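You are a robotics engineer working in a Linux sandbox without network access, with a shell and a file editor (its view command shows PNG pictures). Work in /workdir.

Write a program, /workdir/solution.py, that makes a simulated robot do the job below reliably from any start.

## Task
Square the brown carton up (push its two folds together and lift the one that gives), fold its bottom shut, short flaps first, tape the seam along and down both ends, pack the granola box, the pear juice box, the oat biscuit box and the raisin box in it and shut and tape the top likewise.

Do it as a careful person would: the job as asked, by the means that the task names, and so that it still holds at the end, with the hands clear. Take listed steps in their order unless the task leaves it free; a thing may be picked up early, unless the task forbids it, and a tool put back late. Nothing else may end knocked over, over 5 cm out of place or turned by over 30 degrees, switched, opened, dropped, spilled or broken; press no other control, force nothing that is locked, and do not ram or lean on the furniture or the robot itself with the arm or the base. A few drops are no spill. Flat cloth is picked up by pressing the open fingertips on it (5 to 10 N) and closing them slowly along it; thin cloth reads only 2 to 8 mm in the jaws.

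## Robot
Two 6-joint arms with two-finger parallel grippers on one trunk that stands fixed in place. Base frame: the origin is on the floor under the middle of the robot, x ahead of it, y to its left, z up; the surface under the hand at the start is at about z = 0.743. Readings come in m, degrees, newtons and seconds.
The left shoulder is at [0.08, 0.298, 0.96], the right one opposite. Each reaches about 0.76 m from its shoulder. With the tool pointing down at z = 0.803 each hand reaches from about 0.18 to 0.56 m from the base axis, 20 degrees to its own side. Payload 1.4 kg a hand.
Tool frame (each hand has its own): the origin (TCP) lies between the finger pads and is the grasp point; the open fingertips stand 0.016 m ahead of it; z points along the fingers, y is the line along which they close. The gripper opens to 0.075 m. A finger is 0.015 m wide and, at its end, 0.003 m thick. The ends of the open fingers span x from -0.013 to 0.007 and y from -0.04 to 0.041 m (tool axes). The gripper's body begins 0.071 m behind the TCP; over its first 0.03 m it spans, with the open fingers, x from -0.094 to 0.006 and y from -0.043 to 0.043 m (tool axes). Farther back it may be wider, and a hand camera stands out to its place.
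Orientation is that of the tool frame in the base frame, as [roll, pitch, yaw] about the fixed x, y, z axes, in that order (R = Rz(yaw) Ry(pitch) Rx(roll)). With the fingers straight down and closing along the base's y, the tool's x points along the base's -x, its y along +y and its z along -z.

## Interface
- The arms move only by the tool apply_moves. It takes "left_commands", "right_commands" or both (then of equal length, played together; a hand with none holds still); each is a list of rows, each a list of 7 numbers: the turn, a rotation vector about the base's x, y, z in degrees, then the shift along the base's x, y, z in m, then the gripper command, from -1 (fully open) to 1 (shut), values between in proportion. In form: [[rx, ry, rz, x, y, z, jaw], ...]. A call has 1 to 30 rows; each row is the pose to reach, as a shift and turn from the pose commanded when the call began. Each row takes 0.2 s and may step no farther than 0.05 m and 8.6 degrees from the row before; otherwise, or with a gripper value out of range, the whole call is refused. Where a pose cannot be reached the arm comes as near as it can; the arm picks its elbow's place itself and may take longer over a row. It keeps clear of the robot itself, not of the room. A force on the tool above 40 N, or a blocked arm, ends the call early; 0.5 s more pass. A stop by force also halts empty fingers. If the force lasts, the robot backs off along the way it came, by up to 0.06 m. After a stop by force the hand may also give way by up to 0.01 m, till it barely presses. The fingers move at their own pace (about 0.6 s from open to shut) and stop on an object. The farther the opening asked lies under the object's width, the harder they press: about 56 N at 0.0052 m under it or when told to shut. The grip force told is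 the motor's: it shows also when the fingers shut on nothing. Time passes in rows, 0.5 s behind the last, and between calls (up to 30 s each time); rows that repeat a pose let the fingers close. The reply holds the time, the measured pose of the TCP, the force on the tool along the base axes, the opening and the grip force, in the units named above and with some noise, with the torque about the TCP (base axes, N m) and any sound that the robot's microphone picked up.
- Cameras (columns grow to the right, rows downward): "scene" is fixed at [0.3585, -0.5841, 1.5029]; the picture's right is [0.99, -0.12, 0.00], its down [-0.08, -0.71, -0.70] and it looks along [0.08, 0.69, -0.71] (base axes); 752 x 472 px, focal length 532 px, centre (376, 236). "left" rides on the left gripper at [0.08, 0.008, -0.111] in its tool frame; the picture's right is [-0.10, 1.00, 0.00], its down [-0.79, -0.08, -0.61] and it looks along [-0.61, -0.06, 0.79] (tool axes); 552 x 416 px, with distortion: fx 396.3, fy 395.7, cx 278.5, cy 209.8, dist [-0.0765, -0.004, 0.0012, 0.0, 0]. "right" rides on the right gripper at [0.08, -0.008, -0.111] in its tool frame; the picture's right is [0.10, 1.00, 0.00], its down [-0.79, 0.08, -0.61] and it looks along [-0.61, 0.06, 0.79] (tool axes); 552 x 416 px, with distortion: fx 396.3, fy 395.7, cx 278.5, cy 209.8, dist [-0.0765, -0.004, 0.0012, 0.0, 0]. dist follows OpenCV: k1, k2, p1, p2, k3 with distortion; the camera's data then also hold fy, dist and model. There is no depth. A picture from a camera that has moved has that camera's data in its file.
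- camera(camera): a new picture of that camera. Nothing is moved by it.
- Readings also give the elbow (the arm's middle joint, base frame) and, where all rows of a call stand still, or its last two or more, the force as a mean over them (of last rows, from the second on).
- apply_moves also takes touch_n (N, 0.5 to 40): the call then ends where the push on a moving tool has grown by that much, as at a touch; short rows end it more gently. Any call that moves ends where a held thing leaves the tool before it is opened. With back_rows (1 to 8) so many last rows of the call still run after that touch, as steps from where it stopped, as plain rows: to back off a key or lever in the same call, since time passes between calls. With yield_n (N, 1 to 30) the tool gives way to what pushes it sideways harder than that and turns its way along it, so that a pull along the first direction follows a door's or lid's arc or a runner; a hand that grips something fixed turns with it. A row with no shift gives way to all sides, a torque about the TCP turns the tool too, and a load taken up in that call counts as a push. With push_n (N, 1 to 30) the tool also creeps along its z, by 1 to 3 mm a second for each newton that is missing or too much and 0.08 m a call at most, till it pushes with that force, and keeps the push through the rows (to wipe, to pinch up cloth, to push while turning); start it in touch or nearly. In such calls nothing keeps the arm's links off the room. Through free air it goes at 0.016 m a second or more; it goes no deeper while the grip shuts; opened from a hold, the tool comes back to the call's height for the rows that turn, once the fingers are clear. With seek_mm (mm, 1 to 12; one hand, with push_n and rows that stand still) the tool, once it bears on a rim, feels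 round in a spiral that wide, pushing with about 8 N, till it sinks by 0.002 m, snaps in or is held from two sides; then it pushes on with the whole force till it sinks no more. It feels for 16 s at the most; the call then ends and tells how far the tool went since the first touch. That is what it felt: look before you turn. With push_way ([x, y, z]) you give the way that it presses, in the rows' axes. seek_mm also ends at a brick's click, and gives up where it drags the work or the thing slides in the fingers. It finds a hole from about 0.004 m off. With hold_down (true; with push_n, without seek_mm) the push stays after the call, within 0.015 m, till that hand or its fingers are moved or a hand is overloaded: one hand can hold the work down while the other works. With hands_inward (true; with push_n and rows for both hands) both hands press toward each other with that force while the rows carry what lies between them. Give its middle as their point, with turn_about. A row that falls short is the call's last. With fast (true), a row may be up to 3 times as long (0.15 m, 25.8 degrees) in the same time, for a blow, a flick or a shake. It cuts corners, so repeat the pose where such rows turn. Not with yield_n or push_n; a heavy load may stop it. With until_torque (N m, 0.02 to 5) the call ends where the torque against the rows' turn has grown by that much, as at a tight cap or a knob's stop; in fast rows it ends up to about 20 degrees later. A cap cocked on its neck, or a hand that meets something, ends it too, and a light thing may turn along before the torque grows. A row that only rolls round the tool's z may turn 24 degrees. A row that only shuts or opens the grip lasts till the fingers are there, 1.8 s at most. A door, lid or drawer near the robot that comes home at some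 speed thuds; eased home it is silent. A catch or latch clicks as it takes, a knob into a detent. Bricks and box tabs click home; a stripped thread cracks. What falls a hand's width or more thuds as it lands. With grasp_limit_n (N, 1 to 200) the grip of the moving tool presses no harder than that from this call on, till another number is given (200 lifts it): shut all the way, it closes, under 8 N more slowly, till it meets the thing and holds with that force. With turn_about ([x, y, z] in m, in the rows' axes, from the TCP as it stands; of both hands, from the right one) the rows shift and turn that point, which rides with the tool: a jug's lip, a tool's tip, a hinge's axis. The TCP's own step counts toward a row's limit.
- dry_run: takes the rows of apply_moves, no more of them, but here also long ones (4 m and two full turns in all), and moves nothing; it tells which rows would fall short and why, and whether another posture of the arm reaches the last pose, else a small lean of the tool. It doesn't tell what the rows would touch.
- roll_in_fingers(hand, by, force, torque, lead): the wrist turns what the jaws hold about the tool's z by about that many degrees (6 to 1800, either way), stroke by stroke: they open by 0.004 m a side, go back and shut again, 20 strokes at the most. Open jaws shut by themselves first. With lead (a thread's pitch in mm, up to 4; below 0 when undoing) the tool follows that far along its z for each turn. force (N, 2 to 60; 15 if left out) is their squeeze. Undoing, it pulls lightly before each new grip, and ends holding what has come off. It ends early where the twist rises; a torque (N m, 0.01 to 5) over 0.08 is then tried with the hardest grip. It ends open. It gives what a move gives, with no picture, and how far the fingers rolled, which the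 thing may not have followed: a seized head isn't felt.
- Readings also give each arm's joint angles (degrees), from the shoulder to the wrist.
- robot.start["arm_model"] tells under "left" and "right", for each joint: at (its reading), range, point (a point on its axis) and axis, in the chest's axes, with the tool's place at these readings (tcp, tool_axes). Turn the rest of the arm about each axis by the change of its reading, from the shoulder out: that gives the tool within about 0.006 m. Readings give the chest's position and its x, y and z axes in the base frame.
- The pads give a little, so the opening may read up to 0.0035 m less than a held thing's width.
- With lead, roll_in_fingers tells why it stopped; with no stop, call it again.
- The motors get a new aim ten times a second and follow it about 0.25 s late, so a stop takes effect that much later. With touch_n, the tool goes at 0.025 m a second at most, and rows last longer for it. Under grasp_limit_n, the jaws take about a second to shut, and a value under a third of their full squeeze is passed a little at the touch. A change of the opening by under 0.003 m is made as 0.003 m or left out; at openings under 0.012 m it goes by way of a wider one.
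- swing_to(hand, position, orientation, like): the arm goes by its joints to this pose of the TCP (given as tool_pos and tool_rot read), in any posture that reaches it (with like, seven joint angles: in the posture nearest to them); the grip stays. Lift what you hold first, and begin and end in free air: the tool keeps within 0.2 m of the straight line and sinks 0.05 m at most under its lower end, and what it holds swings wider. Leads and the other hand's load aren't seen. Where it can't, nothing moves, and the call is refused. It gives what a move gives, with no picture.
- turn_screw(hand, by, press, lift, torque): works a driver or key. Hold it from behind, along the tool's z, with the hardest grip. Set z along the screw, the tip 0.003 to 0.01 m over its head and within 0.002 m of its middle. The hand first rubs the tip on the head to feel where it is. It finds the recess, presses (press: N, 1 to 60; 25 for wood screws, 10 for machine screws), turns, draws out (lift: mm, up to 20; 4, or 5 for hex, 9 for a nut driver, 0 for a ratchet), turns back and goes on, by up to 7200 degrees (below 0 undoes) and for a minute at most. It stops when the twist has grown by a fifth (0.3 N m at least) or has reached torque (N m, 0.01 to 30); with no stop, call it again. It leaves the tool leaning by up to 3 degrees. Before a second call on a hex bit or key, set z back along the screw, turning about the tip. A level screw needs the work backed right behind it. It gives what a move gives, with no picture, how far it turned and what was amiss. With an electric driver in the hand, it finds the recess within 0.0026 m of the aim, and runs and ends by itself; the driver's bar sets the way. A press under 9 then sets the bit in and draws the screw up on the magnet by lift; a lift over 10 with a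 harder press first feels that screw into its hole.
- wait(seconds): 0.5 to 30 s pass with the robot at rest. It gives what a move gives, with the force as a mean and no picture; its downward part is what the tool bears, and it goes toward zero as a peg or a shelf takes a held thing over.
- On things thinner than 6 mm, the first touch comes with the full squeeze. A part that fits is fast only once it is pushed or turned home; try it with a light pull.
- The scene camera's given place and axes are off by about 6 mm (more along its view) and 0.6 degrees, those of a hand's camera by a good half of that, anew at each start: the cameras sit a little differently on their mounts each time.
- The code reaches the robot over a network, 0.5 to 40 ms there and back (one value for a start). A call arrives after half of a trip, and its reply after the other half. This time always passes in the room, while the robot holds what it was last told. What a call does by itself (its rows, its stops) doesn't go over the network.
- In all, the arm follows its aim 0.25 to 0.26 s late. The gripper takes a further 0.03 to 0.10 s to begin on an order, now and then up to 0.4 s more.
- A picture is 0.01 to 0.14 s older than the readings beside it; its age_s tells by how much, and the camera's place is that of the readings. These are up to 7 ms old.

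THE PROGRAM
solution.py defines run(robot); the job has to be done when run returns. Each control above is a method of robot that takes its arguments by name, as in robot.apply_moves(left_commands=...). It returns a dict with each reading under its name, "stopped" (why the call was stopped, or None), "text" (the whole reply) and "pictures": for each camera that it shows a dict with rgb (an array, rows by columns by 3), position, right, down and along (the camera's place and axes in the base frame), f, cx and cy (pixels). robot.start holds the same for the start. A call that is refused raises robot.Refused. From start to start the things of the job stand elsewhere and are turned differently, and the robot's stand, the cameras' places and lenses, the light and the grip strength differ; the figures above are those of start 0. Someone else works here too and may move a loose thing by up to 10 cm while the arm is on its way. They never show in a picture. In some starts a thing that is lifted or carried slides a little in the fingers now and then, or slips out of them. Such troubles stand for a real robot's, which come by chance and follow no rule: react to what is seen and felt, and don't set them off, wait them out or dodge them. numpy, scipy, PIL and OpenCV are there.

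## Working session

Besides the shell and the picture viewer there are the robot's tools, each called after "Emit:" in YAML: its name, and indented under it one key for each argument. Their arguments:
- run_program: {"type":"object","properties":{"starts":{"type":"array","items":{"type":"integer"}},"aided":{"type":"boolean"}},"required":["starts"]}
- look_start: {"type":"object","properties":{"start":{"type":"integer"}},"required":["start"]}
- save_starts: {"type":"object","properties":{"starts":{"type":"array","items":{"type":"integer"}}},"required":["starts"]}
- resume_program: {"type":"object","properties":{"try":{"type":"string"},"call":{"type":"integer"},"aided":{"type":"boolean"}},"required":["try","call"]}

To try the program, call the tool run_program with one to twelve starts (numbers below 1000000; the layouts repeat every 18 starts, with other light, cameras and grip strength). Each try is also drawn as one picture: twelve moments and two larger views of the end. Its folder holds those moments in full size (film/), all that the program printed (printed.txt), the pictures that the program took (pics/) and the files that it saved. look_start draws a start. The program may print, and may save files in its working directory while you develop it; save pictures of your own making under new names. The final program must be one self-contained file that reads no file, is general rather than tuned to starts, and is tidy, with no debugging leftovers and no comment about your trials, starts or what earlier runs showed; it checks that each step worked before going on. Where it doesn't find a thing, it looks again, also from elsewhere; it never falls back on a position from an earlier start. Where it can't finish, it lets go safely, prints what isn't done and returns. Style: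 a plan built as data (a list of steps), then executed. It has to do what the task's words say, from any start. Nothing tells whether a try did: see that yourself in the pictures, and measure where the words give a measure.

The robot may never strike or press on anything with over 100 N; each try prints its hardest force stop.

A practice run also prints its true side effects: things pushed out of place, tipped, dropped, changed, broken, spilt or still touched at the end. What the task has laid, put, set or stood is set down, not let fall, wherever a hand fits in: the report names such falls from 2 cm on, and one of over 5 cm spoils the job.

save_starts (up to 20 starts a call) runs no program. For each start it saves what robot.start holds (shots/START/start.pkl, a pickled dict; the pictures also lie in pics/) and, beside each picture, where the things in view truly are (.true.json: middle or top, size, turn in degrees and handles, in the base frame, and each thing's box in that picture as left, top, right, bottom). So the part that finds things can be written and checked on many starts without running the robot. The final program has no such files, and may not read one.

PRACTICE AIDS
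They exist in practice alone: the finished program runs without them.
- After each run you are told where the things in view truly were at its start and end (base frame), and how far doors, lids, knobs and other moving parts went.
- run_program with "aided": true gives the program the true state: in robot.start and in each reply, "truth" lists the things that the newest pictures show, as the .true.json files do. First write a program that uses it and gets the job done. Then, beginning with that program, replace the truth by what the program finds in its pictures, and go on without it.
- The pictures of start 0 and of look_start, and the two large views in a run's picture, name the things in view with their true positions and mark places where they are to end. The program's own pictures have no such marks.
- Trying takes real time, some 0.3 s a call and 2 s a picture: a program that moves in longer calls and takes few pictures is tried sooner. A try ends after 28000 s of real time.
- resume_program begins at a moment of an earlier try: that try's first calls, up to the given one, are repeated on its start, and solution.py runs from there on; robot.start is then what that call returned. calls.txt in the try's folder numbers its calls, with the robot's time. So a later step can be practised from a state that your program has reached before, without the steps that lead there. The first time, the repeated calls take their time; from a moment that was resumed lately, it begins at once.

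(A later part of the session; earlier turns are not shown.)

```bash
cd /workdir && ls && wc -l src/*.py && cat lg.sh && ./lg.sh 119_212 | tail -60 | cut -c1-220
```

```text
crop.py
dev
ed.py
ends.py
ends2.py
lay.py
lg.sh
mk.py
mont.py
old
out.sh
pics
pv.py
runs
sc.py
shots
show.sh
solution.py
src
src_dbg
src_pre_cal
start0
sum.py
v
   122 src/a_geometry.py
   399 src/b_arm.py
   199 src/c_view.py
   274 src/d_things.py
   114 src/e_carton.py
   145 src/f_bench.py
   107 src/g_shift.py
   171 src/h_square.py
   198 src/i_fold.py
   131 src/j_handle.py
   240 src/k_tape.py
   123 src/l_boxes.py
    72 src/m_station.py
   133 src/n_pack.py
   104 src/y_plan.py
  2532 total
#!/bin/bash
# lg.sh run_start : compact log
cut -c1-210 runs/${1/_/_start}/out.txt | sed 's/  */ /g; s/ felt \[/ f[/; s/ trim \[/ t[/; s/ moved \[/ m[/; s/ miss \[/ [/g; s/^ roll (/ (/; s/\[ /[/g; s/\. / /g; s/\.\]/]/g; s/the force on the tool passed.*/FORCE/'
 > choose_station (0.41 -0.03 -39) -> (0.41 -0.03 -39) spare 0.021 
 > pinch_flap left at [-10 122 120] z [0.34 0 -0.94] x [-0.94 0 -0.34]
 see#140 t=819 [0.409 -0.028] yaw -39 skew 0 n2 f1 l25 r3 sup 0.63/151 | err [1 -0 -2] 0 wall 89.8 bb=90 fb=90 lb=90 lt=25
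 > choose_station (0.41 -0.03 -39) -> (0.41 -0.03 -39) spare 0.021 
 > pinch_flap left at [-10 -122 120] z [0.34 0 -0.94] x [-0.94 -0 -0.34]
 see#143 t=842 [0.412 -0.026] yaw -39 skew 0 n2 f0 l25 r26 sup 0.63/146 | err [2 0 -2] 0 wall 89.8 bb=90 fb=90 lb=90 lt=25 rt=24
 > choose_station (0.41 -0.03 -39) -> (0.43 -0.06 0) spare 0.018 
 > plan_shift (0.41 -0.03 -39) -> (0.43 -0.06 0)
 see#146 t=864 [0.371 -0.055] yaw -2 skew 0 n2 f0 l26 r25 sup 0.58/137 | err [1 -0 -2] 0 wall 89.8 fb=90 lb=90 lt=25 rt=24
 > plan_shift (0.37 -0.05 -2) -> (0.43 -0.06 0)
 see#149 t=879 [0.428 -0.059] yaw -0 skew 0 n2 f-0 l25 r24 sup 0.60/131 | err [1 1 -2] 0 wall 89.8 fb=90 lb=90 lt=25 rt=24
 see#152 t=906 [0.427 -0.059] yaw -0 skew 0 n34 f-0 l86 r85 sup 0.59/128 | err [5 1 -2] -0 wall 89.8 bt=33 fb=90 lb=90 lt=85 rt=86
== mark shorts2 906.0 cpu 56
 > choose_station (0.43 -0.06 -0) -> (0.43 -0.15 46) spare 0.018 
 > plan_shift (0.43 -0.06 -0) -> (0.43 -0.15 46)
 see#155 t=927 [0.429 -0.151] yaw 45 skew -0 n34 f-0 l84 r87 sup 0.66/135 | err [5 2 -2] 0 wall 89.8 bt=32 lb=90 lt=85 rb=90 rt=86
 see#158 t=953 [0.427 -0.153] yaw 45 skew -0 n49 f0 l86 r89 sup 0.68/132 | err [4 0 -2] 0 wall 89.8 bt=48 lt=87 rb=90 rt=87
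 > choose_station (0.43 -0.15 45) -> (0.43 -0.15 45) spare 0.020 
 > pinch_flap right at [87 15 124] z [-0 -0.17 -0.98] x [0 -0.98 0.17]
 see#161 t=983 [0.431 -0.152] yaw 46 skew -1 n49 f25 l86 r90 sup 0.67/123 | err [3 1 -2] 0 wall 89.8 bt=48 ft=24 lt=87 rb=90 rt=87
 see#164 t=1016 [0.433 -0.151] yaw 44 skew -0 n52 f51 l88 r88 sup 0.62/110 | err [3 -1 -2] 0 wall 89.8 bt=52 ft=50 lt=87 rb=90 rt=88
== mark longs2 1015.7 cpu 61
 > choose_station (0.43 -0.15 44) -> (0.43 -0.15 44) spare 0.023 
 > pick_up tape gun (0.40 -0.52 21) off -0.060 dip 80
 spot True tape 3,2,0 | z -8
 spot True tape 4,3,1 | z -8
 see#171 t=1056 [0.429 -0.148] yaw 45 skew 0 n90 f90 l90 r90 sup 0.66/70 | err [-1 2 -2] 1 wall 89.8 bt=90 ft=90 lt=90 rt=90
 sight [-8 0 -2]
 (-1, 0.059, -90, 32, 5) True [-1 2 1] f[0 1 0] t[1 0 0] FL [-1 2 30] rip
 !! 1063.8 apply_moves ['heard: snap, rip']
 (-1, 0.03, -90, 32, 5) True [0 1 0] f[0 2 0] t[1 0 0] FL [-2 4 30] snap, rip
 (-1, 0.011, -90, 32, 4) True [0 0 0] f[0 2 0] t[1 0 0] FL [-2 4 29] 
 (-0.9, 0, 0, 30, 0, 0.008) True [1 3 0] f[0 2 0] t[0 -2 0] FL [-2 4 29] 
 (-0.9, 0, 0, 30, 3) True [0 -5 -3] f[0 2 0] t[0 1 0] FL [-1 4 29] rip
 (-0.88, 0, 0, 28, 7) True [3 -8 -4] f[0 2 -2] t[-1 6 0] FL [-2 3 29] 
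 (-0.7, 0, 0, 16, 7) True [0 2 -2] f[0 2 -4] t[-2 4 0] FL [-2 3 29] rip
 (-0.45, 0, 0, 3, 7) True [0 2 -1] f[0 2 -4] t[-2 3 0] FL [-2 4 29] rip
 (-0.2, 0, 0, 0, 7) True [0 -3 0] f[0 2 -4] t[-2 5 0] FL [-2 2 30] rip
 (0.15, 0, 0, 0, 7) True [2 -1 0] f[0 0 -4] t[-3 6 0] FL [-1 3 20] rip, rip
 (0.42, 0, 0, -9, 7) True [-1 7 1] f[0 0 -4] t[-2 2 0] FL [-1 3 19] rip
 (0.64, 0, 0, -26, 7) True [0 7 0] f[0 0 -3] t[-3 -3 0] FL [-1 3 19] rip
 (1, 0.02, 90, -52, 5.5) True [-9 -11 0] f[0 -6 -3] t[3 0 0] FL [-2 2 19] rip rip
 (1, 0.04, 90, -52, 5.5) True [0 -4 3] f[0 -9 -3] t[3 0 -2] FL [-1 1 19] rip
 !! 1095.9 apply_moves ['heard: snap, rip']
 (1, 0.059, 90, -52, 5.5) True [3 -1 4] f[0 -9 -3] t[1 0 -4] FL [-1 2 19] snap, rip
 !! 1097.4 apply_moves ['heard: snap, rip']
 (1, 0.035, 90, -52, 5.5) True [0 -1 -7] f[0 -10 -3] t[1 0 0] FL [0 2 18] snap, rip
 (1, 0.008, 90, -52, 5.5) True [-1 -2 -4] f[0 -11 -3] t[2 0 3] FL [0 2 20] rip
 > put_down (0.39 -0.52 22)
 !! 1112.3 apply_moves ['heard: snap']
 see#174 t=1129 [0.434 -0.151] yaw 45 skew 0 n90 f90 l90 r90 sup 0.56/91 | err [2 0 -2] 0 wall 89.8 bt=90 ft=90 lt=90 rt=90
 > tape_contrast 62 60 64 62 65 72 74 76 74 74 81 80 81 77 78 78 71 75 73 66 66 69
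== mark tape2 1129.2 cpu 64
 > pick_up tape gun (0.39 -0.52 22) off -0.080 dip 80
 spot True tape 6,2,0 | z -8
 spot True tape 9,2,0 | z -8
 > put_down (0.55 -0.50 -19)
== mark home 1156.9 cpu 66
== mark clear 1159.8 cpu 66
== mark end 1159.8 cpu 66
```

```bash
cd /workdir && cat src/d_things.py src/f_bench.py
```

```text
# ---------------------------------------------------------------- the things and how they look

LENGTH, WIDTH, HEIGHT, FLAP = 0.244, 0.174, 0.101, 0.085     # the carton, between its creases
CARD = 0.0035
TABLE_SIZE = vec(0.7, 1.2, 0.2)
FLAT, GUN, LEAFLET = 'flat carton', 'tape gun', 'leaflet'
BOXES = ['granola box', 'pear juice box', 'oat biscuit box', 'raisin box']
SIZE = {'granola box': vec(0.095, 0.055, 0.036), 'pear juice box': vec(0.09, 0.05, 0.036),
        'oat biscuit box': vec(0.10, 0.052, 0.03), 'raisin box': vec(0.07, 0.048, 0.024),
        FLAT: vec(0.41, 0.27, 0.013), GUN: vec(0.307, 0.125, 0.058), LEAFLET: vec(0.42, 0.193, 0.265)}
# Parts of the gun as it lies on its side: x runs from the handle to the head, y toward the roll.
HANDLE, HANDLE_SIZE = vec(-0.09, -0.0185, 0.029), vec(0.125, 0.022, 0.026)
ROLL, ROLL_RADIUS, HUB_RADIUS = vec(0.032, 0.0075, 0.029), 0.055, 0.037
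ROLLER, ROLLER_RADIUS = vec(0.141, -0.05, 0.029), 0.0125
# Lowest and highest tones, measured from the tone of the table.
COLOUR = {'table': [(-0.45, -0.06, -0.075), (0.3, 0.075, 0.1)],
          'card': [(-1.9, 0.08, 0.05), (0.0, 0.36, 0.5)],
          FLAT: [(-0.85, 0.11, 0.12), (-0.1, 0.27, 0.38)],
          GUN: [(-2, 0.29, -0.16), (0.3, 2, 0.15)],
          'granola box': [(-2, 0.2, 0.66), (0.3, 0.6, 2)],
          'pear juice box': [(-2, -1, 0.1), (0.3, -0.16, 2)],
          'oat biscuit box': [(-2, -1, -1), (0.3, -0.15, -0.32)],
          'raisin box': [(-2, 0.22, -1.2), (0.3, 1.2, -0.24)]}


def looks_like(name, tones):
    low, high = COLOUR[name]
    return np.all((tones > low) & (tones < high), axis=-1)


def cuboid(block):
    """The top and the four sides of a block."""
    x, y, z = (block.R * block.size).T
    low = block.centre - (x + y + z) / 2
    return np.array([panel(low + z, x, y), panel(low, x, z), panel(low, y, z), panel(low + y, x, z), panel(low + x, y, z)])


def rim(centre, radius):
    """A level circle, made of narrow panels."""
    corners = [centre + 1.01 * radius * Rz(a)[:, 0] for a in np.linspace(0, 360, 17)]
    return np.array([panel(a, b - a, 0.0005 * np.cross(UP, unit(b - a))) for a, b in zip(corners, corners[1:])])


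@dataclass
class Thing:
    """Something that lies on the table; place is the middle of its underside."""
    name: str
    place: np.ndarray
    yaw: float

    def at(self, local):
        return self.place + local @ Rz(self.yaw).T

    def blocks(self):
        size, R = SIZE[self.name], Rz(self.yaw)
        if self.name == GUN:
            return [Block(self.at(HANDLE), R, HANDLE_SIZE), Block(self.at(ROLL), R, vec(0.1, 0.1, 0.058)),
                    Block(self.at(ROLLER + vec(-0.025, 0.015, 0)), R, vec(0.075, 0.055, 0.058))]
        if self.name == LEAFLET:
            return [Block(self.at(vec(0, -0.02, 0.13)), R @ Rx(-30), vec(0.42, 0.01, 0.305)),
                    Block(self.at(vec(0, 0.04, 0.07)), R, vec(0.36, 0.11, 0.14))]
        return [Block(self.at(UP * size / 2), R, size)]

    def panels(self):
        if self.name == FLAT:
            return self.at(np.array([panel(vec(-0.205, -0.132, 0.007), vec(0.166, 0, 0.005), 0.264 * EY),
                                     panel(vec(-0.033, -0.1355, 0.013), 0.236 * EX, 0.271 * EY)]))
        if self.name == LEAFLET:
            return self.at(panel(vec(-0.21, -0.0965, 0.003), 0.42 * EX, vec(0, 0.153, 0.26)))[None]
        if self.name == GUN:
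            rims = [rim(self.at(ROLL + 0.025 * UP), radius) for radius in (ROLL_RADIUS, HUB_RADIUS)]
            return np.concatenate([cuboid(self.blocks()[0]), *rims])
        return cuboid(self.blocks()[0])

    def covers(self, points, margin=0.0):
        """Which points of the plan lie on the thing's coloured parts."""
        local = ((points - self.place) @ Rz(self.yaw))[..., :2]
        if self.name == GUN:
            return (np.all(np.abs(local - HANDLE[:2]) < HANDLE_SIZE[:2] / 2 + 0.005 + margin, axis=-1)
                    | (np.linalg.norm(local - ROLL[:2], axis=-1) < HUB_RADIUS + margin))
        return np.all(np.abs(local) < SIZE[self.name][:2] / 2 + margin, axis=-1)


CELL = 0.005
GRID = np.stack(np.meshgrid(np.arange(-0.1, 1.15, CELL), np.arange(-1.0, 0.9, CELL), 0.0, indexing='ij'), axis=-1)[:, :, 0]


def top_view(views, name, z):
    """For each cell of the plan at height z, the share of the views that see a colour there, and their number."""
    cells = GRID + z * UP
    votes, count = np.zeros((2, *GRID.shape[:2]), np.float32)
    for view in views:
        shown = view.shows(cells)
        votes += shown * looks_like(name, sample(view.tones, view.project(cells)))
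        count += shown
    return votes / np.maximum(count, 1), count


def best_overlay(name, inside, around, z, yaws):
    """The thing laid where its outline best separates the map `inside` from the map `around`."""
    half = int(np.linalg.norm(SIZE[name][:2]) / 2 / CELL) + 6
    local = GRID[:2 * half + 1, :2 * half + 1] - GRID[half, half]
    results = []
    for yaw in yaws:
        thing = Thing(name, ZERO, yaw)
        body = thing.covers(local)
        border = thing.covers(local, 0.025) & ~body
        score = (cv2.filter2D(inside, -1, np.float32(body / body.sum() - 0.5 * border / border.sum()))
                 + cv2.filter2D(around, -1, np.float32(0.5 * border / border.sum() - 0.5 * body / body.sum())))
        results.append((score.max(), Thing(name, GRID.reshape(-1, 3)[score.argmax()] + z * UP, yaw)))
    return max(results, key=lambda result: result[0])


def gun_overlay(views, z):
    return best_overlay(GUN, top_view(views, GUN, z + 0.047)[0], top_view(views, 'table', z + 0.047)[0], z, range(0, 360, 6))


def table_top(evidence, z):
    """The table's outline, laid where it holds the most evidence of being table."""
    marks, results = np.arange(-1.5, 1.5, 0.01), []
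    for yaw in range(-50, 51):
        plan = np.histogram2d(*(GRID.reshape(-1, 3) @ Rz(yaw)).T[:2], marks, weights=evidence.ravel())[0]
        held = cv2.blur(plan, [round(100 * side) for side in TABLE_SIZE[1::-1]])
        middle = vec(*marks[list(np.unravel_index(held.argmax(), held.shape))], z - TABLE_SIZE[2] / 2)
        results.append((held.max(), Block(Rz(yaw) @ middle, Rz(yaw), TABLE_SIZE)))
    return max(results, key=lambda result: result[0])[1]


def patches(view, name, z):
    """Patches of a box's colour that lie on the table: (area, pixel, whether all of it is in view), largest first."""
    mask = cv2.morphologyEx(np.uint8(looks_like(name, view.tones)) * view.free, cv2.MORPH_OPEN, np.ones((2, 2)))
    count, labels = cv2.connectedComponents(cv2.dilate(mask, np.ones((11, 11))))
    found, table = [], looks_like('table', view.tones)
    for label in np.argsort(-np.bincount(labels[mask > 0], minlength=count))[:min(count - 1, 6)]:
        hull = cv2.convexHull(np.argwhere((labels == label) & (mask > 0))[:, ::-1])[:, 0]
        ground = view.at_height(hull, z)
        area = cv2.contourArea(np.float32(ground[:, :2]))
        ring = ground.mean(axis=0) + np.array([Rz(a)[:, 0] for a in range(0, 360, 10)]) * 0.085
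        on_table = sample(np.uint8(table), view.project(ring)[None])[0][view.shows(ring)]
        if 0.0006 < area < 0.016 and on_table.sum() > 0.25 * len(on_table) and ground[:, 0].mean() < 0.95:
            whole = view.shows(view.at_height(hull + 3 * np.sign(hull - hull.mean(axis=0)), z)).all()
            found.append((area, (hull.min(axis=0) + hull.max(axis=0)) / 2, whole))
    return sorted(found, key=lambda patch: -patch[0])


# Standard deviations of a camera's faults: the turn and the shift of its mount, and the offsets of its arm's joints.
FAULTS = {'scene': np.repeat((0.45, 0.0045, 0, 0), 3),
          **dict.fromkeys(SIDE, np.r_[np.repeat((0.25, 0.003), 3), 0.45, 0.8, 0.5, 3, 1.5, 3])}


class Eyes:
    """The three cameras, with what has been learnt of their colour cast and their faults."""

    def __init__(self):
        self.white = {camera: np.zeros(3, np.float32) for camera in FAULTS}
        self.faults = dict.fromkeys(FAULTS, np.r_[np.zeros(6), SAG])

    def adjust(self, view):
        view.place, view.axes = view.given
        view.correct(view.error_from(self.faults[view.camera]))

    def doubt(self, views, shared=0.0):
        """Each view's pose is a little off on its own; `shared` adds a share of the faults that a camera has in all views."""
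        own = [np.repeat((0.7, 0.003) if view.camera in SIDE else (0.15, 0.002), 3) for view in views]
        columns = [np.diag(np.concatenate(own)) * (0.4 if shared else 1)]
        for camera, faults in self.faults.items() if shared else ():
            errors = np.array([[view.error_from(faults + nudge) if view.camera == camera else np.zeros(6) for view in views]
                               for nudge in (0, *np.diag(FAULTS[camera]) / 10)])
            columns.append(10 * shared * (errors[1:] - errors[0]).reshape(12, -1).T)
        return np.hstack(columns)

    def learn_faults(self, views, errors, shared):
        """Put down to the cameras' faults what the errors of their views have in common."""
        unknown = np.linalg.pinv(self.doubt(views, shared)) @ errors.ravel()
        for camera, share in zip(FAULTS, unknown[errors.size:].reshape(-1, 12)):
            self.faults[camera] = self.faults[camera] + shared * FAULTS[camera] * share
        for view in views:
            self.adjust(view)

    def learn_white(self, views, z):
        cells = GRID[80:170:2, 100:260:2].reshape(-1, 3) + z * UP
        for camera in self.white:
            tones = np.vstack([sample(view.tones, view.project(cells)[None])[0][view.shows(cells)]
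                               for view in views if view.camera == camera])
            if len(tones) > 100:
                low, high = np.percentile(tones[:, 0], (78, 96))
                self.white[camera] = np.median(tones[(tones[:, 0] >= low) & (tones[:, 0] <= high)], axis=0)
        for view in views:
            view.tones -= self.white[view.camera]

    def align_on_boxes(self, views, z):
        """Rough places of the boxes, and rough errors of the views, from the middles of their colours."""
        sightings = [(i, name, *found[0][1:]) for i, view in enumerate(views) for name in BOXES
                     if (found := patches(view, name, z + 0.02))]
        names = [name for name in BOXES if any(s[1] == name for s in sightings)]
        first = [np.median([views[i].at_height(pixel, z + 0.02)[:2] for i, n, pixel, _ in sightings if n == name], axis=0)
                 for name in names]
        doubt = self.doubt(views, 1.0)

        def split(x):
            return (dict(zip(names, np.c_[x[doubt.shape[1]:].reshape(-1, 2), [z] * len(names)])),
                    (doubt @ x[:doubt.shape[1]]).reshape(-1, 6))

        def misses(x):
            places, errors = split(x)
            off = np.array([(views[i].project(places[name] + 0.02 * UP, errors[i]) - pixel) / (4 if whole else 20)
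                            for i, name, pixel, whole in sightings]).ravel()
            return np.r_[off / (1 + off ** 2 / 4) ** 0.35, x[:doubt.shape[1]]]

        start = np.r_[np.zeros(doubt.shape[1]), np.ravel(first)]
        return split(optimize.least_squares(misses, start, x_scale='jac', max_nfev=15).x)

    def fit_things(self, views, things, spread=(0.01, 4.0), rise=0.001, shared=0.0):
        """Things moved to where their edges are seen; they rise or sink together."""
        def moved(x):
            return [Thing(t.name, t.place + vec(dx, dy, x[0]), t.yaw + turn)
                    for t, (dx, dy, turn) in zip(things, x[1:].reshape(-1, 3))]

        fit = fit_model(views, lambda x: np.concatenate([t.panels() for t in moved(x)]), np.zeros(1 + 3 * len(things)),
                        [rise] + [spread[0], spread[0], spread[1]] * len(things), self.doubt(views, shared),
                        lambda tones: ~looks_like('table', np.maximum(tones, (-0.4, -9, -9))))
        return moved(fit.values), fit

    def best_of(self, views, guesses, spread, credit=1.0):
        """The best fit from several guesses; that from the first one counts `credit` times as much."""
        results = [self.fit_things(views, [guess], spread) for guess in guesses]
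        merits = [fit.evidence * fit.support for _, fit in results]
        things, fit = results[np.argmax([credit * merits[0], *merits[1:]])]
        return things[0], fit

    def locate(self, views, known, z):
        """A box or the gun, found by its colour and fitted by its edges; None where it is not seen."""
        if known.name == GUN:
            guesses = gun_overlay(views, z)[1:]
        else:
            seen = [view.at_height(pixel, z + 0.02) for view in views for _, pixel, _ in patches(view, known.name, z + 0.02)[:2]]
            places = [p for i, p in enumerate(seen) if all(norm(p - earlier) > 0.012 for earlier in seen[:i])]
            guesses = [Thing(known.name, p - 0.02 * UP, yaw) for p in places for yaw in range(0, 180, 30)]
        thing, fit = self.best_of(views, [known, *guesses], (0.008, 8), 1.2 if known.name == GUN else 1.0)
        return thing if fit.support > 0.57 and fit.evidence > 5 else None

    def survey(self, views, z):
        """Everything on the table, and the table's outline; learns the cameras' errors on the way."""
        self.learn_white(views, z)
        places, rough = self.align_on_boxes(views, z)
        self.learn_faults(views, rough, 1.0)
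        for shared in (0.6, 0.4):
            things = []
            for name, place in places.items():
                if near := sorted((v for v in views if v.shows(place)), key=lambda v: norm(v.place - place))[:4]:
                    guesses = [Thing(name, place * LEVEL + z * UP, yaw) for yaw in range(0, 180, 30)]
                    things.append(self.best_of(near, guesses, (0.008, 10))[0])
            card, bare = top_view(views, FLAT, z + 0.01)[0], top_view(views, 'table', z)[0]
            score, flat = best_overlay(FLAT, card, bare, z, range(-160, 20, 4))
            if score > 0.5:
                things.append(self.best_of(views, [flat, replace(flat, yaw=flat.yaw + 180)], (0.01, 3))[0])
            if not things:
                return {}, None
            things, fit = self.fit_things(views, things, (0.008, 3), 0.008, shared)
            self.learn_faults(views, fit.errors, shared)
            z = things[0].place[2]
        bare, seen = top_view(views, 'table', z)
        score, gun = gun_overlay(views, z)
        if score > 0.58:
            things.append(self.best_of(views, [gun], (0.008, 5))[0])
        known = np.any([thing.covers(GRID, 0.0 if thing.name == FLAT else 0.03) for thing in things], axis=0)
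        table = table_top(np.where(known, 0.3, (2 * bare - 1) * np.minimum(seen, 2) / 2), z)
        strange = np.float32((1 - bare) * (seen > 0) * ~known * (table.distance(GRID + table.centre * UP) < -0.015))
        score, leaflet = best_overlay(LEAFLET, strange, bare, z, heading(table.R[:, 0]) - vec(82, 90, 98))
        if score > 0.2:
            guesses = [replace(leaflet, place=leaflet.at(vec(x, y, 0))) for x in (-0.06, 0, 0.06) for y in (-0.04, 0)]
            things.append(self.best_of(views, guesses, (0.02, 5))[0])
        return {thing.name: thing for thing in things}, table


# ---------------------------------------------------------------- the bench: what is where

NOMINAL_TABLE = 0.74
CAMERAS = ('left', 'right', 'scene')
# The stops of a look round: where the left and the right arm point, and how far the wrists are bent down.
TOUR = [(50, 45, 85), (20, 15, 85), (-10, -20, 85), (-35, -55, 85), (-60, -85, 85), (15, -55, 62), (-20, -10, 62), (-42, 30, 85)]


class Bench:
    """The robot, its eyes and what they have found."""

    def __init__(self, api):
        self.robot, self.eyes = Robot(api), Eyes()
        self.things, self.table, self.carton, self.gun_home = {}, None, None, None
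        self.z = NOMINAL_TABLE
        self.last_seen = None                      # the carton as the latest pictures showed it
        self.held = {}                             # for a thing in the jaws: the hand and its grasp
        self.packed = {}                           # the boxes in the carton, in the carton's axes

    def imagined(self, *boxes):
        """A copy to try things out on, with no boxes on the table but those given."""
        bench = copy.copy(self)
        bench.robot = copy.copy(self.robot)
        bench.robot.arms = {hand: copy.copy(arm) for hand, arm in self.robot.arms.items()}
        bench.things = {thing.name: thing for thing in (*self.things.values(), *boxes)
                        if thing.name not in BOXES or any(thing is box for box in boxes)}
        return bench

    def loose_boxes(self):
        return sorted((self.things[name] for name in BOXES if name in self.things),
                      key=lambda box: norm(box.place - ARM_BASE['left']))

    def from_edge(self, points):
        """How far inside the table's outline points lie."""
        return np.min(self.table.size[:2] / 2 - np.abs((points - self.table.centre) @ self.table.R)[..., :2], axis=-1)

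    def free_round(self, carton, on_table=True):
        """How far a carton stays from the things on the table and from toppling off it."""
        feet = carton.place + turned(Rz(carton.yaw), direction(np.arange(0, 360, 90)) * vec(0.07, carton.half_extent()[1], 0))
        return min(self.from_edge(feet).min() + 0.01 if on_table else 1.0,
                   distance_to(self.surroundings()[1:], carton.outline() + 0.02 * UP).min())

    def surroundings(self, *without):
        """Blocks for the table and the things on it, apart from the carton."""
        top = Block(vec(0.5, 0, self.z - 0.25), np.eye(3), vec(3, 3, 0.5), touchable=True)
        return [top] + [block for name, thing in self.things.items() if name not in without for block in thing.blocks()]

    def obstacles(self, *without):
        carton = self.carton.blocks() if self.carton else []
        return self.surroundings(*without) + [replace(block, touchable=False) for block in carton]

    def view(self, camera):
        robot = self.robot
        balls = [np.c_[arm.balls(arm.q)[:2]] for hand, arm in robot.arms.items() if hand != camera]
        hand = (inverse(camera, *robot.reading(camera))[0], robot.opening(camera)) if camera in SIDE else ()
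        view = View(camera, robot.picture(camera), np.vstack(balls), *hand)
        view.tones -= self.eyes.white[camera]
        self.eyes.adjust(view)
        return view

    def lookout(self, hand, target, aside=0.0):
        """A pose high above the table from which a hand's camera sees the target past its fingers."""
        azimuth = heading(target - ARM_BASE[hand]) + aside
        arm = self.robot.arms[hand]
        aims = arm.aim_at(really(hand, vec(azimuth, -15, np.arange(72, 114, 3), 85, 0, 0), arm.offsets))
        sight = unit(target - aims.p - aims.R @ CAMERA)
        return aims[np.argmax(np.sum(sight * (aims.R @ vec(-0.48, 0, 0.88)), axis=-1))]

    def resting(self, hand):
        return self.lookout(hand, vec(0.3, 0.65 * SIDE[hand], self.z))

    def tour(self, obstacles):
        """Pictures of the whole table, each time from slightly different places."""
        robot, views, aside = self.robot, [], self.robot.random.uniform(-5, 5)
        for stop, (*azimuths, wrist) in enumerate(TOUR):
            robot.travel(obstacles, 0.0, **{hand: robot.arms[hand].aim_at(vec(azimuth + aside, -8, 103, wrist, 0, 0))
                                            for hand, azimuth in zip(SIDE, azimuths)})
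            views += [self.view(camera) for camera in (SIDE if stop % 4 else CAMERAS)]
        return views

    def survey(self):
        """Look the whole table over, and learn how the cameras and the hands are off."""
        self.eyes = Eyes()
        things, self.table = self.eyes.survey(self.tour(self.obstacles()), self.z)
        missing = [name for name in (FLAT, GUN, *BOXES) if name not in things]
        if missing:
            raise Failed(f'not found: {", ".join(missing)}')
        flat = things.pop(FLAT)
        self.things, self.z, self.gun_home = things, flat.place[2], things[GUN]
        self.carton = self.last_seen = Carton(flat.place, wrap(flat.yaw + 90))
        for hand, arm in self.robot.arms.items():
            arm.offsets = self.eyes.faults[hand][6:]
            arm.start_from(arm.command.p, arm.command.R)

    def fit_carton(self, views, guess, doubt):
        if not guess.flat:
            return guess.fitted(views, doubt, self.eyes.doubt(views))
        (flat,), fit = self.eyes.fit_things(views, [Thing(FLAT, guess.place, guess.yaw - 90)], doubt[:2])
        return replace(guess, place=flat.place, yaw=flat.yaw + 90), fit

    def glance(self, doubt, guesses=None, flaps=()):
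        """Find the carton in pictures taken from where the hands are; the flaps named may stand at any angle."""
        def best(attempts, credit=1.0):
            for attempt in attempts:
                carton, fit = self.fit_carton(views, *attempt)
                results.append((credit * fit.evidence * fit.support, carton, fit))
            return max(results, key=lambda result: result[0])[1:]

        views, results = [self.view(camera) for camera in CAMERAS], []
        guesses = (guesses or [self.carton]) + ([] if self.last_seen.tip == self.carton.tip else [self.last_seen])
        carton, fit = best((guess, doubt) for guess in guesses)
        for guess in {guess.tip: guess for guess in guesses[::-1]}.values():
            if fit.support < (0.62 if carton.flat else 0.5):
                carton, fit = best((replace(guess, place=guess.place + vec(x, y, 0), yaw=guess.yaw + turn), (0.025, 10, *doubt[2:]))
                                   for x, y, turn in itertools.product((-0.07, 0, 0.07), (-0.07, 0, 0.07), (-20, 0, 20)))
        for name in flaps:
            carton, fit = best([(carton.folded(**{name: angle}), (0.004, 1, 1, 5)) for angle in np.arange(-15.0, 91, 15)], 0.96)
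        if fit.support < 0.38:
            raise Failed('the carton does not look as expected')
        self.carton = self.last_seen = replace(carton, place=carton.place * LEVEL + self.z * UP)
        for view, error in zip(views, fit.errors):
            view.correct(error)
        return views, fit

    def look(self, doubt=(0.02, 6, 2, 6), guesses=None, flaps=()):
        """Draw both hands back and find the carton."""
        self.robot.travel(self.obstacles(), FULL_OPENING, **{hand: self.lookout(hand, self.carton.centre) for hand in SIDE})
        return self.glance(doubt, guesses, flaps)

    def spot(self, name, views):
        """Whether a thing is found in some pictures."""
        known = self.things[name]
        for view in views:
            view.ignore(self.carton.panels()[:0 if self.carton.flat else None])
        thing = self.eyes.locate(views, known, self.z)
        if thing:
            self.things[name] = Thing(name, thing.place * LEVEL + self.z * UP,
                                      known.yaw + wrap(thing.yaw - known.yaw, 360 if name == GUN else 180))
        return thing is not None

    def search(self, name):
        """Whether a thing is found anywhere on the table."""
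        return self.spot(name, self.tour(self.obstacles(name)))
```

```bash
cd /workdir && cat src/y_plan.py src/n_pack.py
```

```text
# ---------------------------------------------------------------- the plan

ATTEMPTS = 10
MOST_DARING = 0.012       # about as much as the balls that cover an arm stand off it


def back_off(bench, hand):
    """Draw a hand out of whatever it is at, always toward more room."""
    robot = bench.robot
    obstacles = bench.surroundings(*bench.held) + (bench.carton.blocks(solid=False) if bench.carton else [])
    aims = [robot.aim(hand).shifted(ZERO)]
    ways = unit(vec(*combinations((-1, 0, 1), (-1, 0, 1), (0.1, 1))))
    for _ in range(8):
        options = aims[-1].shifted(0.025 * ways)
        spare = robot.comfort(hand, [(options, obstacles, robot.arms[OTHER[hand]].q)])
        best = np.argmax(spare + 0.01 * ways @ (UP - options.R[:, 2]) - (robot.arms[hand].joints(options)[1] < 0))
        if robot.arms[hand].joints(options[best])[1] < 0:
            break
        aims.append(options[best])
        if spare[best] > 0.055:
            break
    robot.relax(hand)
    robot.move(step=0.012, **{hand: aims})


def recover(bench):
    """After a mishap: draw back, put down what is still held, and find what has moved."""
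    robot, carton = bench.robot, bench.carton
    over_opening = carton and carton.based and not carton.tip and carton.footprint().distance(robot.place('left')) < 0.03
    for hand, arm in robot.arms.items():
        if not arm.weight and 0.001 < robot.opening(hand) < 0.045:
            robot.grip(**{hand: robot.opening(hand) + 0.03})
        back_off(bench, hand)
    for name, (hand, grasp) in list(bench.held.items()):
        if robot.opening(hand) > 0.015:
            put_down(bench, hand, grasp, bench.things[name])
        else:
            let_go(bench, name)
            if not bench.search(name) and name in BOXES and over_opening:
                note_packed(bench, name)
    if carton:
        unsure = [name for name, angle in carton.flaps.items() if angle < 75 and not carton.tip]
        bench.look(guesses=[carton, carton.sprung()], flaps=unsure)


def look_round(bench):
    bench.survey()


def clear_hands(bench):
    robot = bench.robot
    for name, (hand, _) in list(bench.held.items()):
        lower(robot, hand, robot.aim(hand).shifted((bench.z + 0.02 - robot.aim(hand).tcp[2]) * UP))
        let_go(bench, name)
        back_off(bench, hand)
    robot.travel(bench.obstacles(), FULL_OPENING, **{hand: bench.resting(hand) for hand in SIDE})


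PLAN = [('look the table over', look_round),
        ('square the carton up', square_up),
        ('draw the tape gun within reach', draw_gun_near),
        ('stand the carton up, bottom uppermost', stand_up),
        ('fold the short bottom flaps', fold_short_flaps),
        ('fold the long bottom flaps', fold_long_flaps),
        ('tape the bottom', tape_seam),
        ('turn the carton over', turn_over),
        *(('pack a box', pack_a_box) for _ in BOXES),
        ('fold the short top flaps', fold_short_flaps),
        ('fold the long top flaps', fold_long_flaps),
        ('tape the top', tape_seam),
        ('put the tape gun back', put_gun_back),
        ('draw the hands clear', clear_hands)]


def works(bench, what, action):
    try:
        action(bench)
    except (Failed, ValueError, bench.robot.api.Refused) as mishap:
        print(f'{what}: {mishap}')
        if isinstance(mishap, Cramped):
            bench.robot.daring = min(bench.robot.daring + 0.003, MOST_DARING)
        return False
    return True


def carry_out(bench, what, action):
    bench.robot.daring = 0.0
    for _ in range(ATTEMPTS):
        if works(bench, what, action):
            return True
        if not any(works(bench, 'recover', recover) for _ in range(3)):
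            break
    return False


def run(robot):
    bench = Bench(robot)
    for i, step in enumerate(PLAN):
        if not carry_out(bench, *step):
            works(bench, *PLAN[-1])
            print('Not done:', '; '.join(what for what, _ in PLAN[i:-1]))
            return


# ---------------------------------------------------------------- turning the carton over and packing it

def pivot_hold(bench, carton):
    """The room to spare and the hands' aims for tipping the carton on by 90 degrees.

    It hangs between two shut fingertips, off its middle so that its weight helps. Only nearly level fingers hold it.
    """
    shares = np.linspace(0, 1, 9)
    path = [replace(carton, place=carton.place + 0.02 * sin(180 * k) * UP, tip=carton.tip + 90 * k) for k in shares]
    x, z = (0.066, 0.0) if carton.tip < -90 else (0.01, 0.042)
    cone, dip, roll = combinations(range(-20, 36, 5), (0, 8), range(-90, 31, 30))
    stages, least = [{} for _ in path], min(map(bench.free_round, (path[0], path[-1])))
    for hand, side in SIDE.items():
        aims = [Aim(c.at(x, side * (LENGTH + CARD) / 2, z),
                    slant(c.yaw - side * (90 - cone), dip, -side * (roll + min(60, 120 * k))), -side * c.R[:, 1])
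                for c, k in zip(path, shares)]
        tests = aims[::2] + [aim.shifted(-0.03 * aim.force) for aim in (aims[0], aims[-1])]
        spare = bench.robot.comfort(hand, [(aim, bench.surroundings()) for aim in tests], 0.0) - sum(map(slips, aims))
        best = np.argmax(np.minimum(spare, ENOUGH) - (np.abs(cone) + dip) / 30000)
        least = min(least, spare[best])
        for stage, aim in zip(stages, aims):
            stage[hand] = aim[best]
    return least, stages


def turn_over(bench):
    """Turn the carton from its open end onto its taped bottom."""
    robot = bench.robot
    if not bench.carton.based:
        bench.carton = bench.last_seen = Carton(bench.carton.place, bench.carton.yaw, tip=-180.0, skew=0.0, based=True)
    while bench.carton.tip < 0:
        bring_carton(bench, (0.44, -0.04, 0), lambda *case: pivot_hold(*case)[0])
        start, stages = bench.carton, pivot_hold(bench, bench.carton)[1]
        robot.travel(bench.obstacles(), 0.0, **each(stages[0], lambda aim: aim.shifted(-0.03 * aim.force)))
        robot.settle(*SIDE)
        held = [each(stage, lambda aim: replace(aim, force=9 * aim.force)) for stage in stages]
        robot.follow([stages[0], held[0]], step=0.005, rest=2)
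        robot.follow(held[1:-1], step=0.015, turn=6, rest=0)
        bench.carton = replace(start, tip=start.tip + 90)
        robot.follow(held[-1:], step=0.005, rest=2)
        robot.follow([stages[-1], each(stages[-1], lambda aim: aim.shifted(-0.03 * aim.force))], step=0.012)
        bench.look()
        if bench.carton.tip == start.tip:
            raise Failed('the carton has not turned')


SLOTS = [(1, -1), (-1, -1), (1, 1), (-1, 1)]          # the corners of the carton's floor, in the order of filling
SWINGS = (0, -12, -24)                                # how the hand may lean across the carton as it comes in


def in_slot(name, slot):
    """A box in a corner of the carton, in the carton's axes."""
    row, end = slot
    return Thing(name, vec(0.005 + 0.037 * row, end * (SIZE[name][0] / 2 + 0.011), 1.5 * CARD - HEIGHT / 2), 90 * end)


def on_table(carton, packed):
    return Thing(packed.name, carton.at(*packed.place), carton.yaw + packed.yaw)


def way_in(carton, box, grasp, swing):
    """Aims that lower a box down the middle of the carton and then bring it into its corner, tilted a little."""
    x, y, _ = box.place
    tilt, aims = 1 if x < 0 else -18, []
    for across, back, rise, lean in ((0, 0.012, HEIGHT + FLAP + 0.02, swing), (0, 0.01, 0.13, swing / 2 - 4),
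                                     (0, 0.006, 0.06, -9), (x, 0.003, 0.05, tilt), (x, 0, 0.026 * abs(sin(tilt)), tilt)):
        R = carton.R @ Ry(lean) @ Rz(box.yaw)
        place = carton.at(across, y - np.sign(y) * back, box.place[2] + rise)
        aims.append(Aim(place + turned(R, grasp.p), R @ grasp.R, point=ZERO))
    return aims


def ease_of_packing(bench, carton, box):
    """The room to spare on the way in, for each swing and each grasp."""
    inside = carton.blocks(solid=False) + [replace(on_table(carton, other).blocks()[0], touchable=True)
                                           for other in bench.packed.values()]
    return np.array([bench.robot.comfort('left', [(aim, inside) for aim in way_in(carton, box, box_grasps(box.name), swing)], 0.06)
                     for swing in SWINGS])


def room_to_pack(bench, carton):
    bench, spare = bench.imagined(), []
    for slot in SLOTS[len(bench.packed):]:
        box = in_slot(BOXES[0], slot)
        spare.append(ease_of_packing(bench, carton, box).max())
        bench.packed = {**bench.packed, slot: box}
        if spare[-1] < 0:
            break
    return 2 * min(spare)


def note_packed(bench, name):
    bench.packed[name] = in_slot(name, SLOTS[len(bench.packed)])
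    del bench.things[name]


def pack_a_box(bench):
    """Pack whichever box is the easiest to take."""
    robot = bench.robot
    if not bench.loose_boxes():
        return
    bring_carton(bench, (0.41, -0.03, -40), room_to_pack)
    carton, slot = bench.carton, SLOTS[len(bench.packed)]
    inside = {box.name: ease_of_packing(bench, carton, in_slot(box.name, slot)) for box in bench.loose_boxes()}

    def best_grasp(*boxes):
        ways = [way for box in boxes for way in both_ways(box)]
        spare = np.array([np.minimum(ease_of_grasps(bench, way), inside[way.name]) for way in ways])
        awkward = (np.abs(SWINGS)[:, None] + np.abs(BOX_LEAN - 30) - 400 * BOX_OFFSET) / 30000
        way, swing, grasp = np.unravel_index(np.argmax(spare - awkward), spare.shape)
        return (ways[way], box_grasps(ways[way].name)[grasp], SWINGS[swing]) if spare.max() > 0.003 else None

    if not (best_grasp(*bench.loose_boxes()) or any(move_box(bench, name, best_grasp) for name in inside)):
        shift_carton(bench, carton.moved(-0.15 * bench.table.R[:, 1]))
        move_box(bench, bench.loose_boxes()[0].name, lambda moved: moved.place[1] > 0.14)
        raise Failed('the carton was in the way of a box')
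    box, grasp, swing = best_grasp(*bench.loose_boxes())
    bench.things[box.name] = box
    pick_up(bench, 'left', box.name, grasp)
    way = way_in(carton, in_slot(box.name, slot), grasp, swing)
    robot.travel(bench.surroundings(box.name) + carton.blocks(solid=False), pace=0.8, left=way[0])
    robot.settle('left')
    robot.move(step=0.015, turn=4, left=way[1:-1])
    robot.settle('left')
    lower(robot, 'left', way[-1])
    if norm(robot.place('left') - robot.aim('left').p) > 0.03:
        raise Failed(f'the {box.name} does not get down into the carton')
    let_go(bench, box.name, SIZE[box.name][1] + 0.009)
    note_packed(bench, box.name)
    robot.move(step=0.02, left=way[-2::-1])
    bench.look()
```

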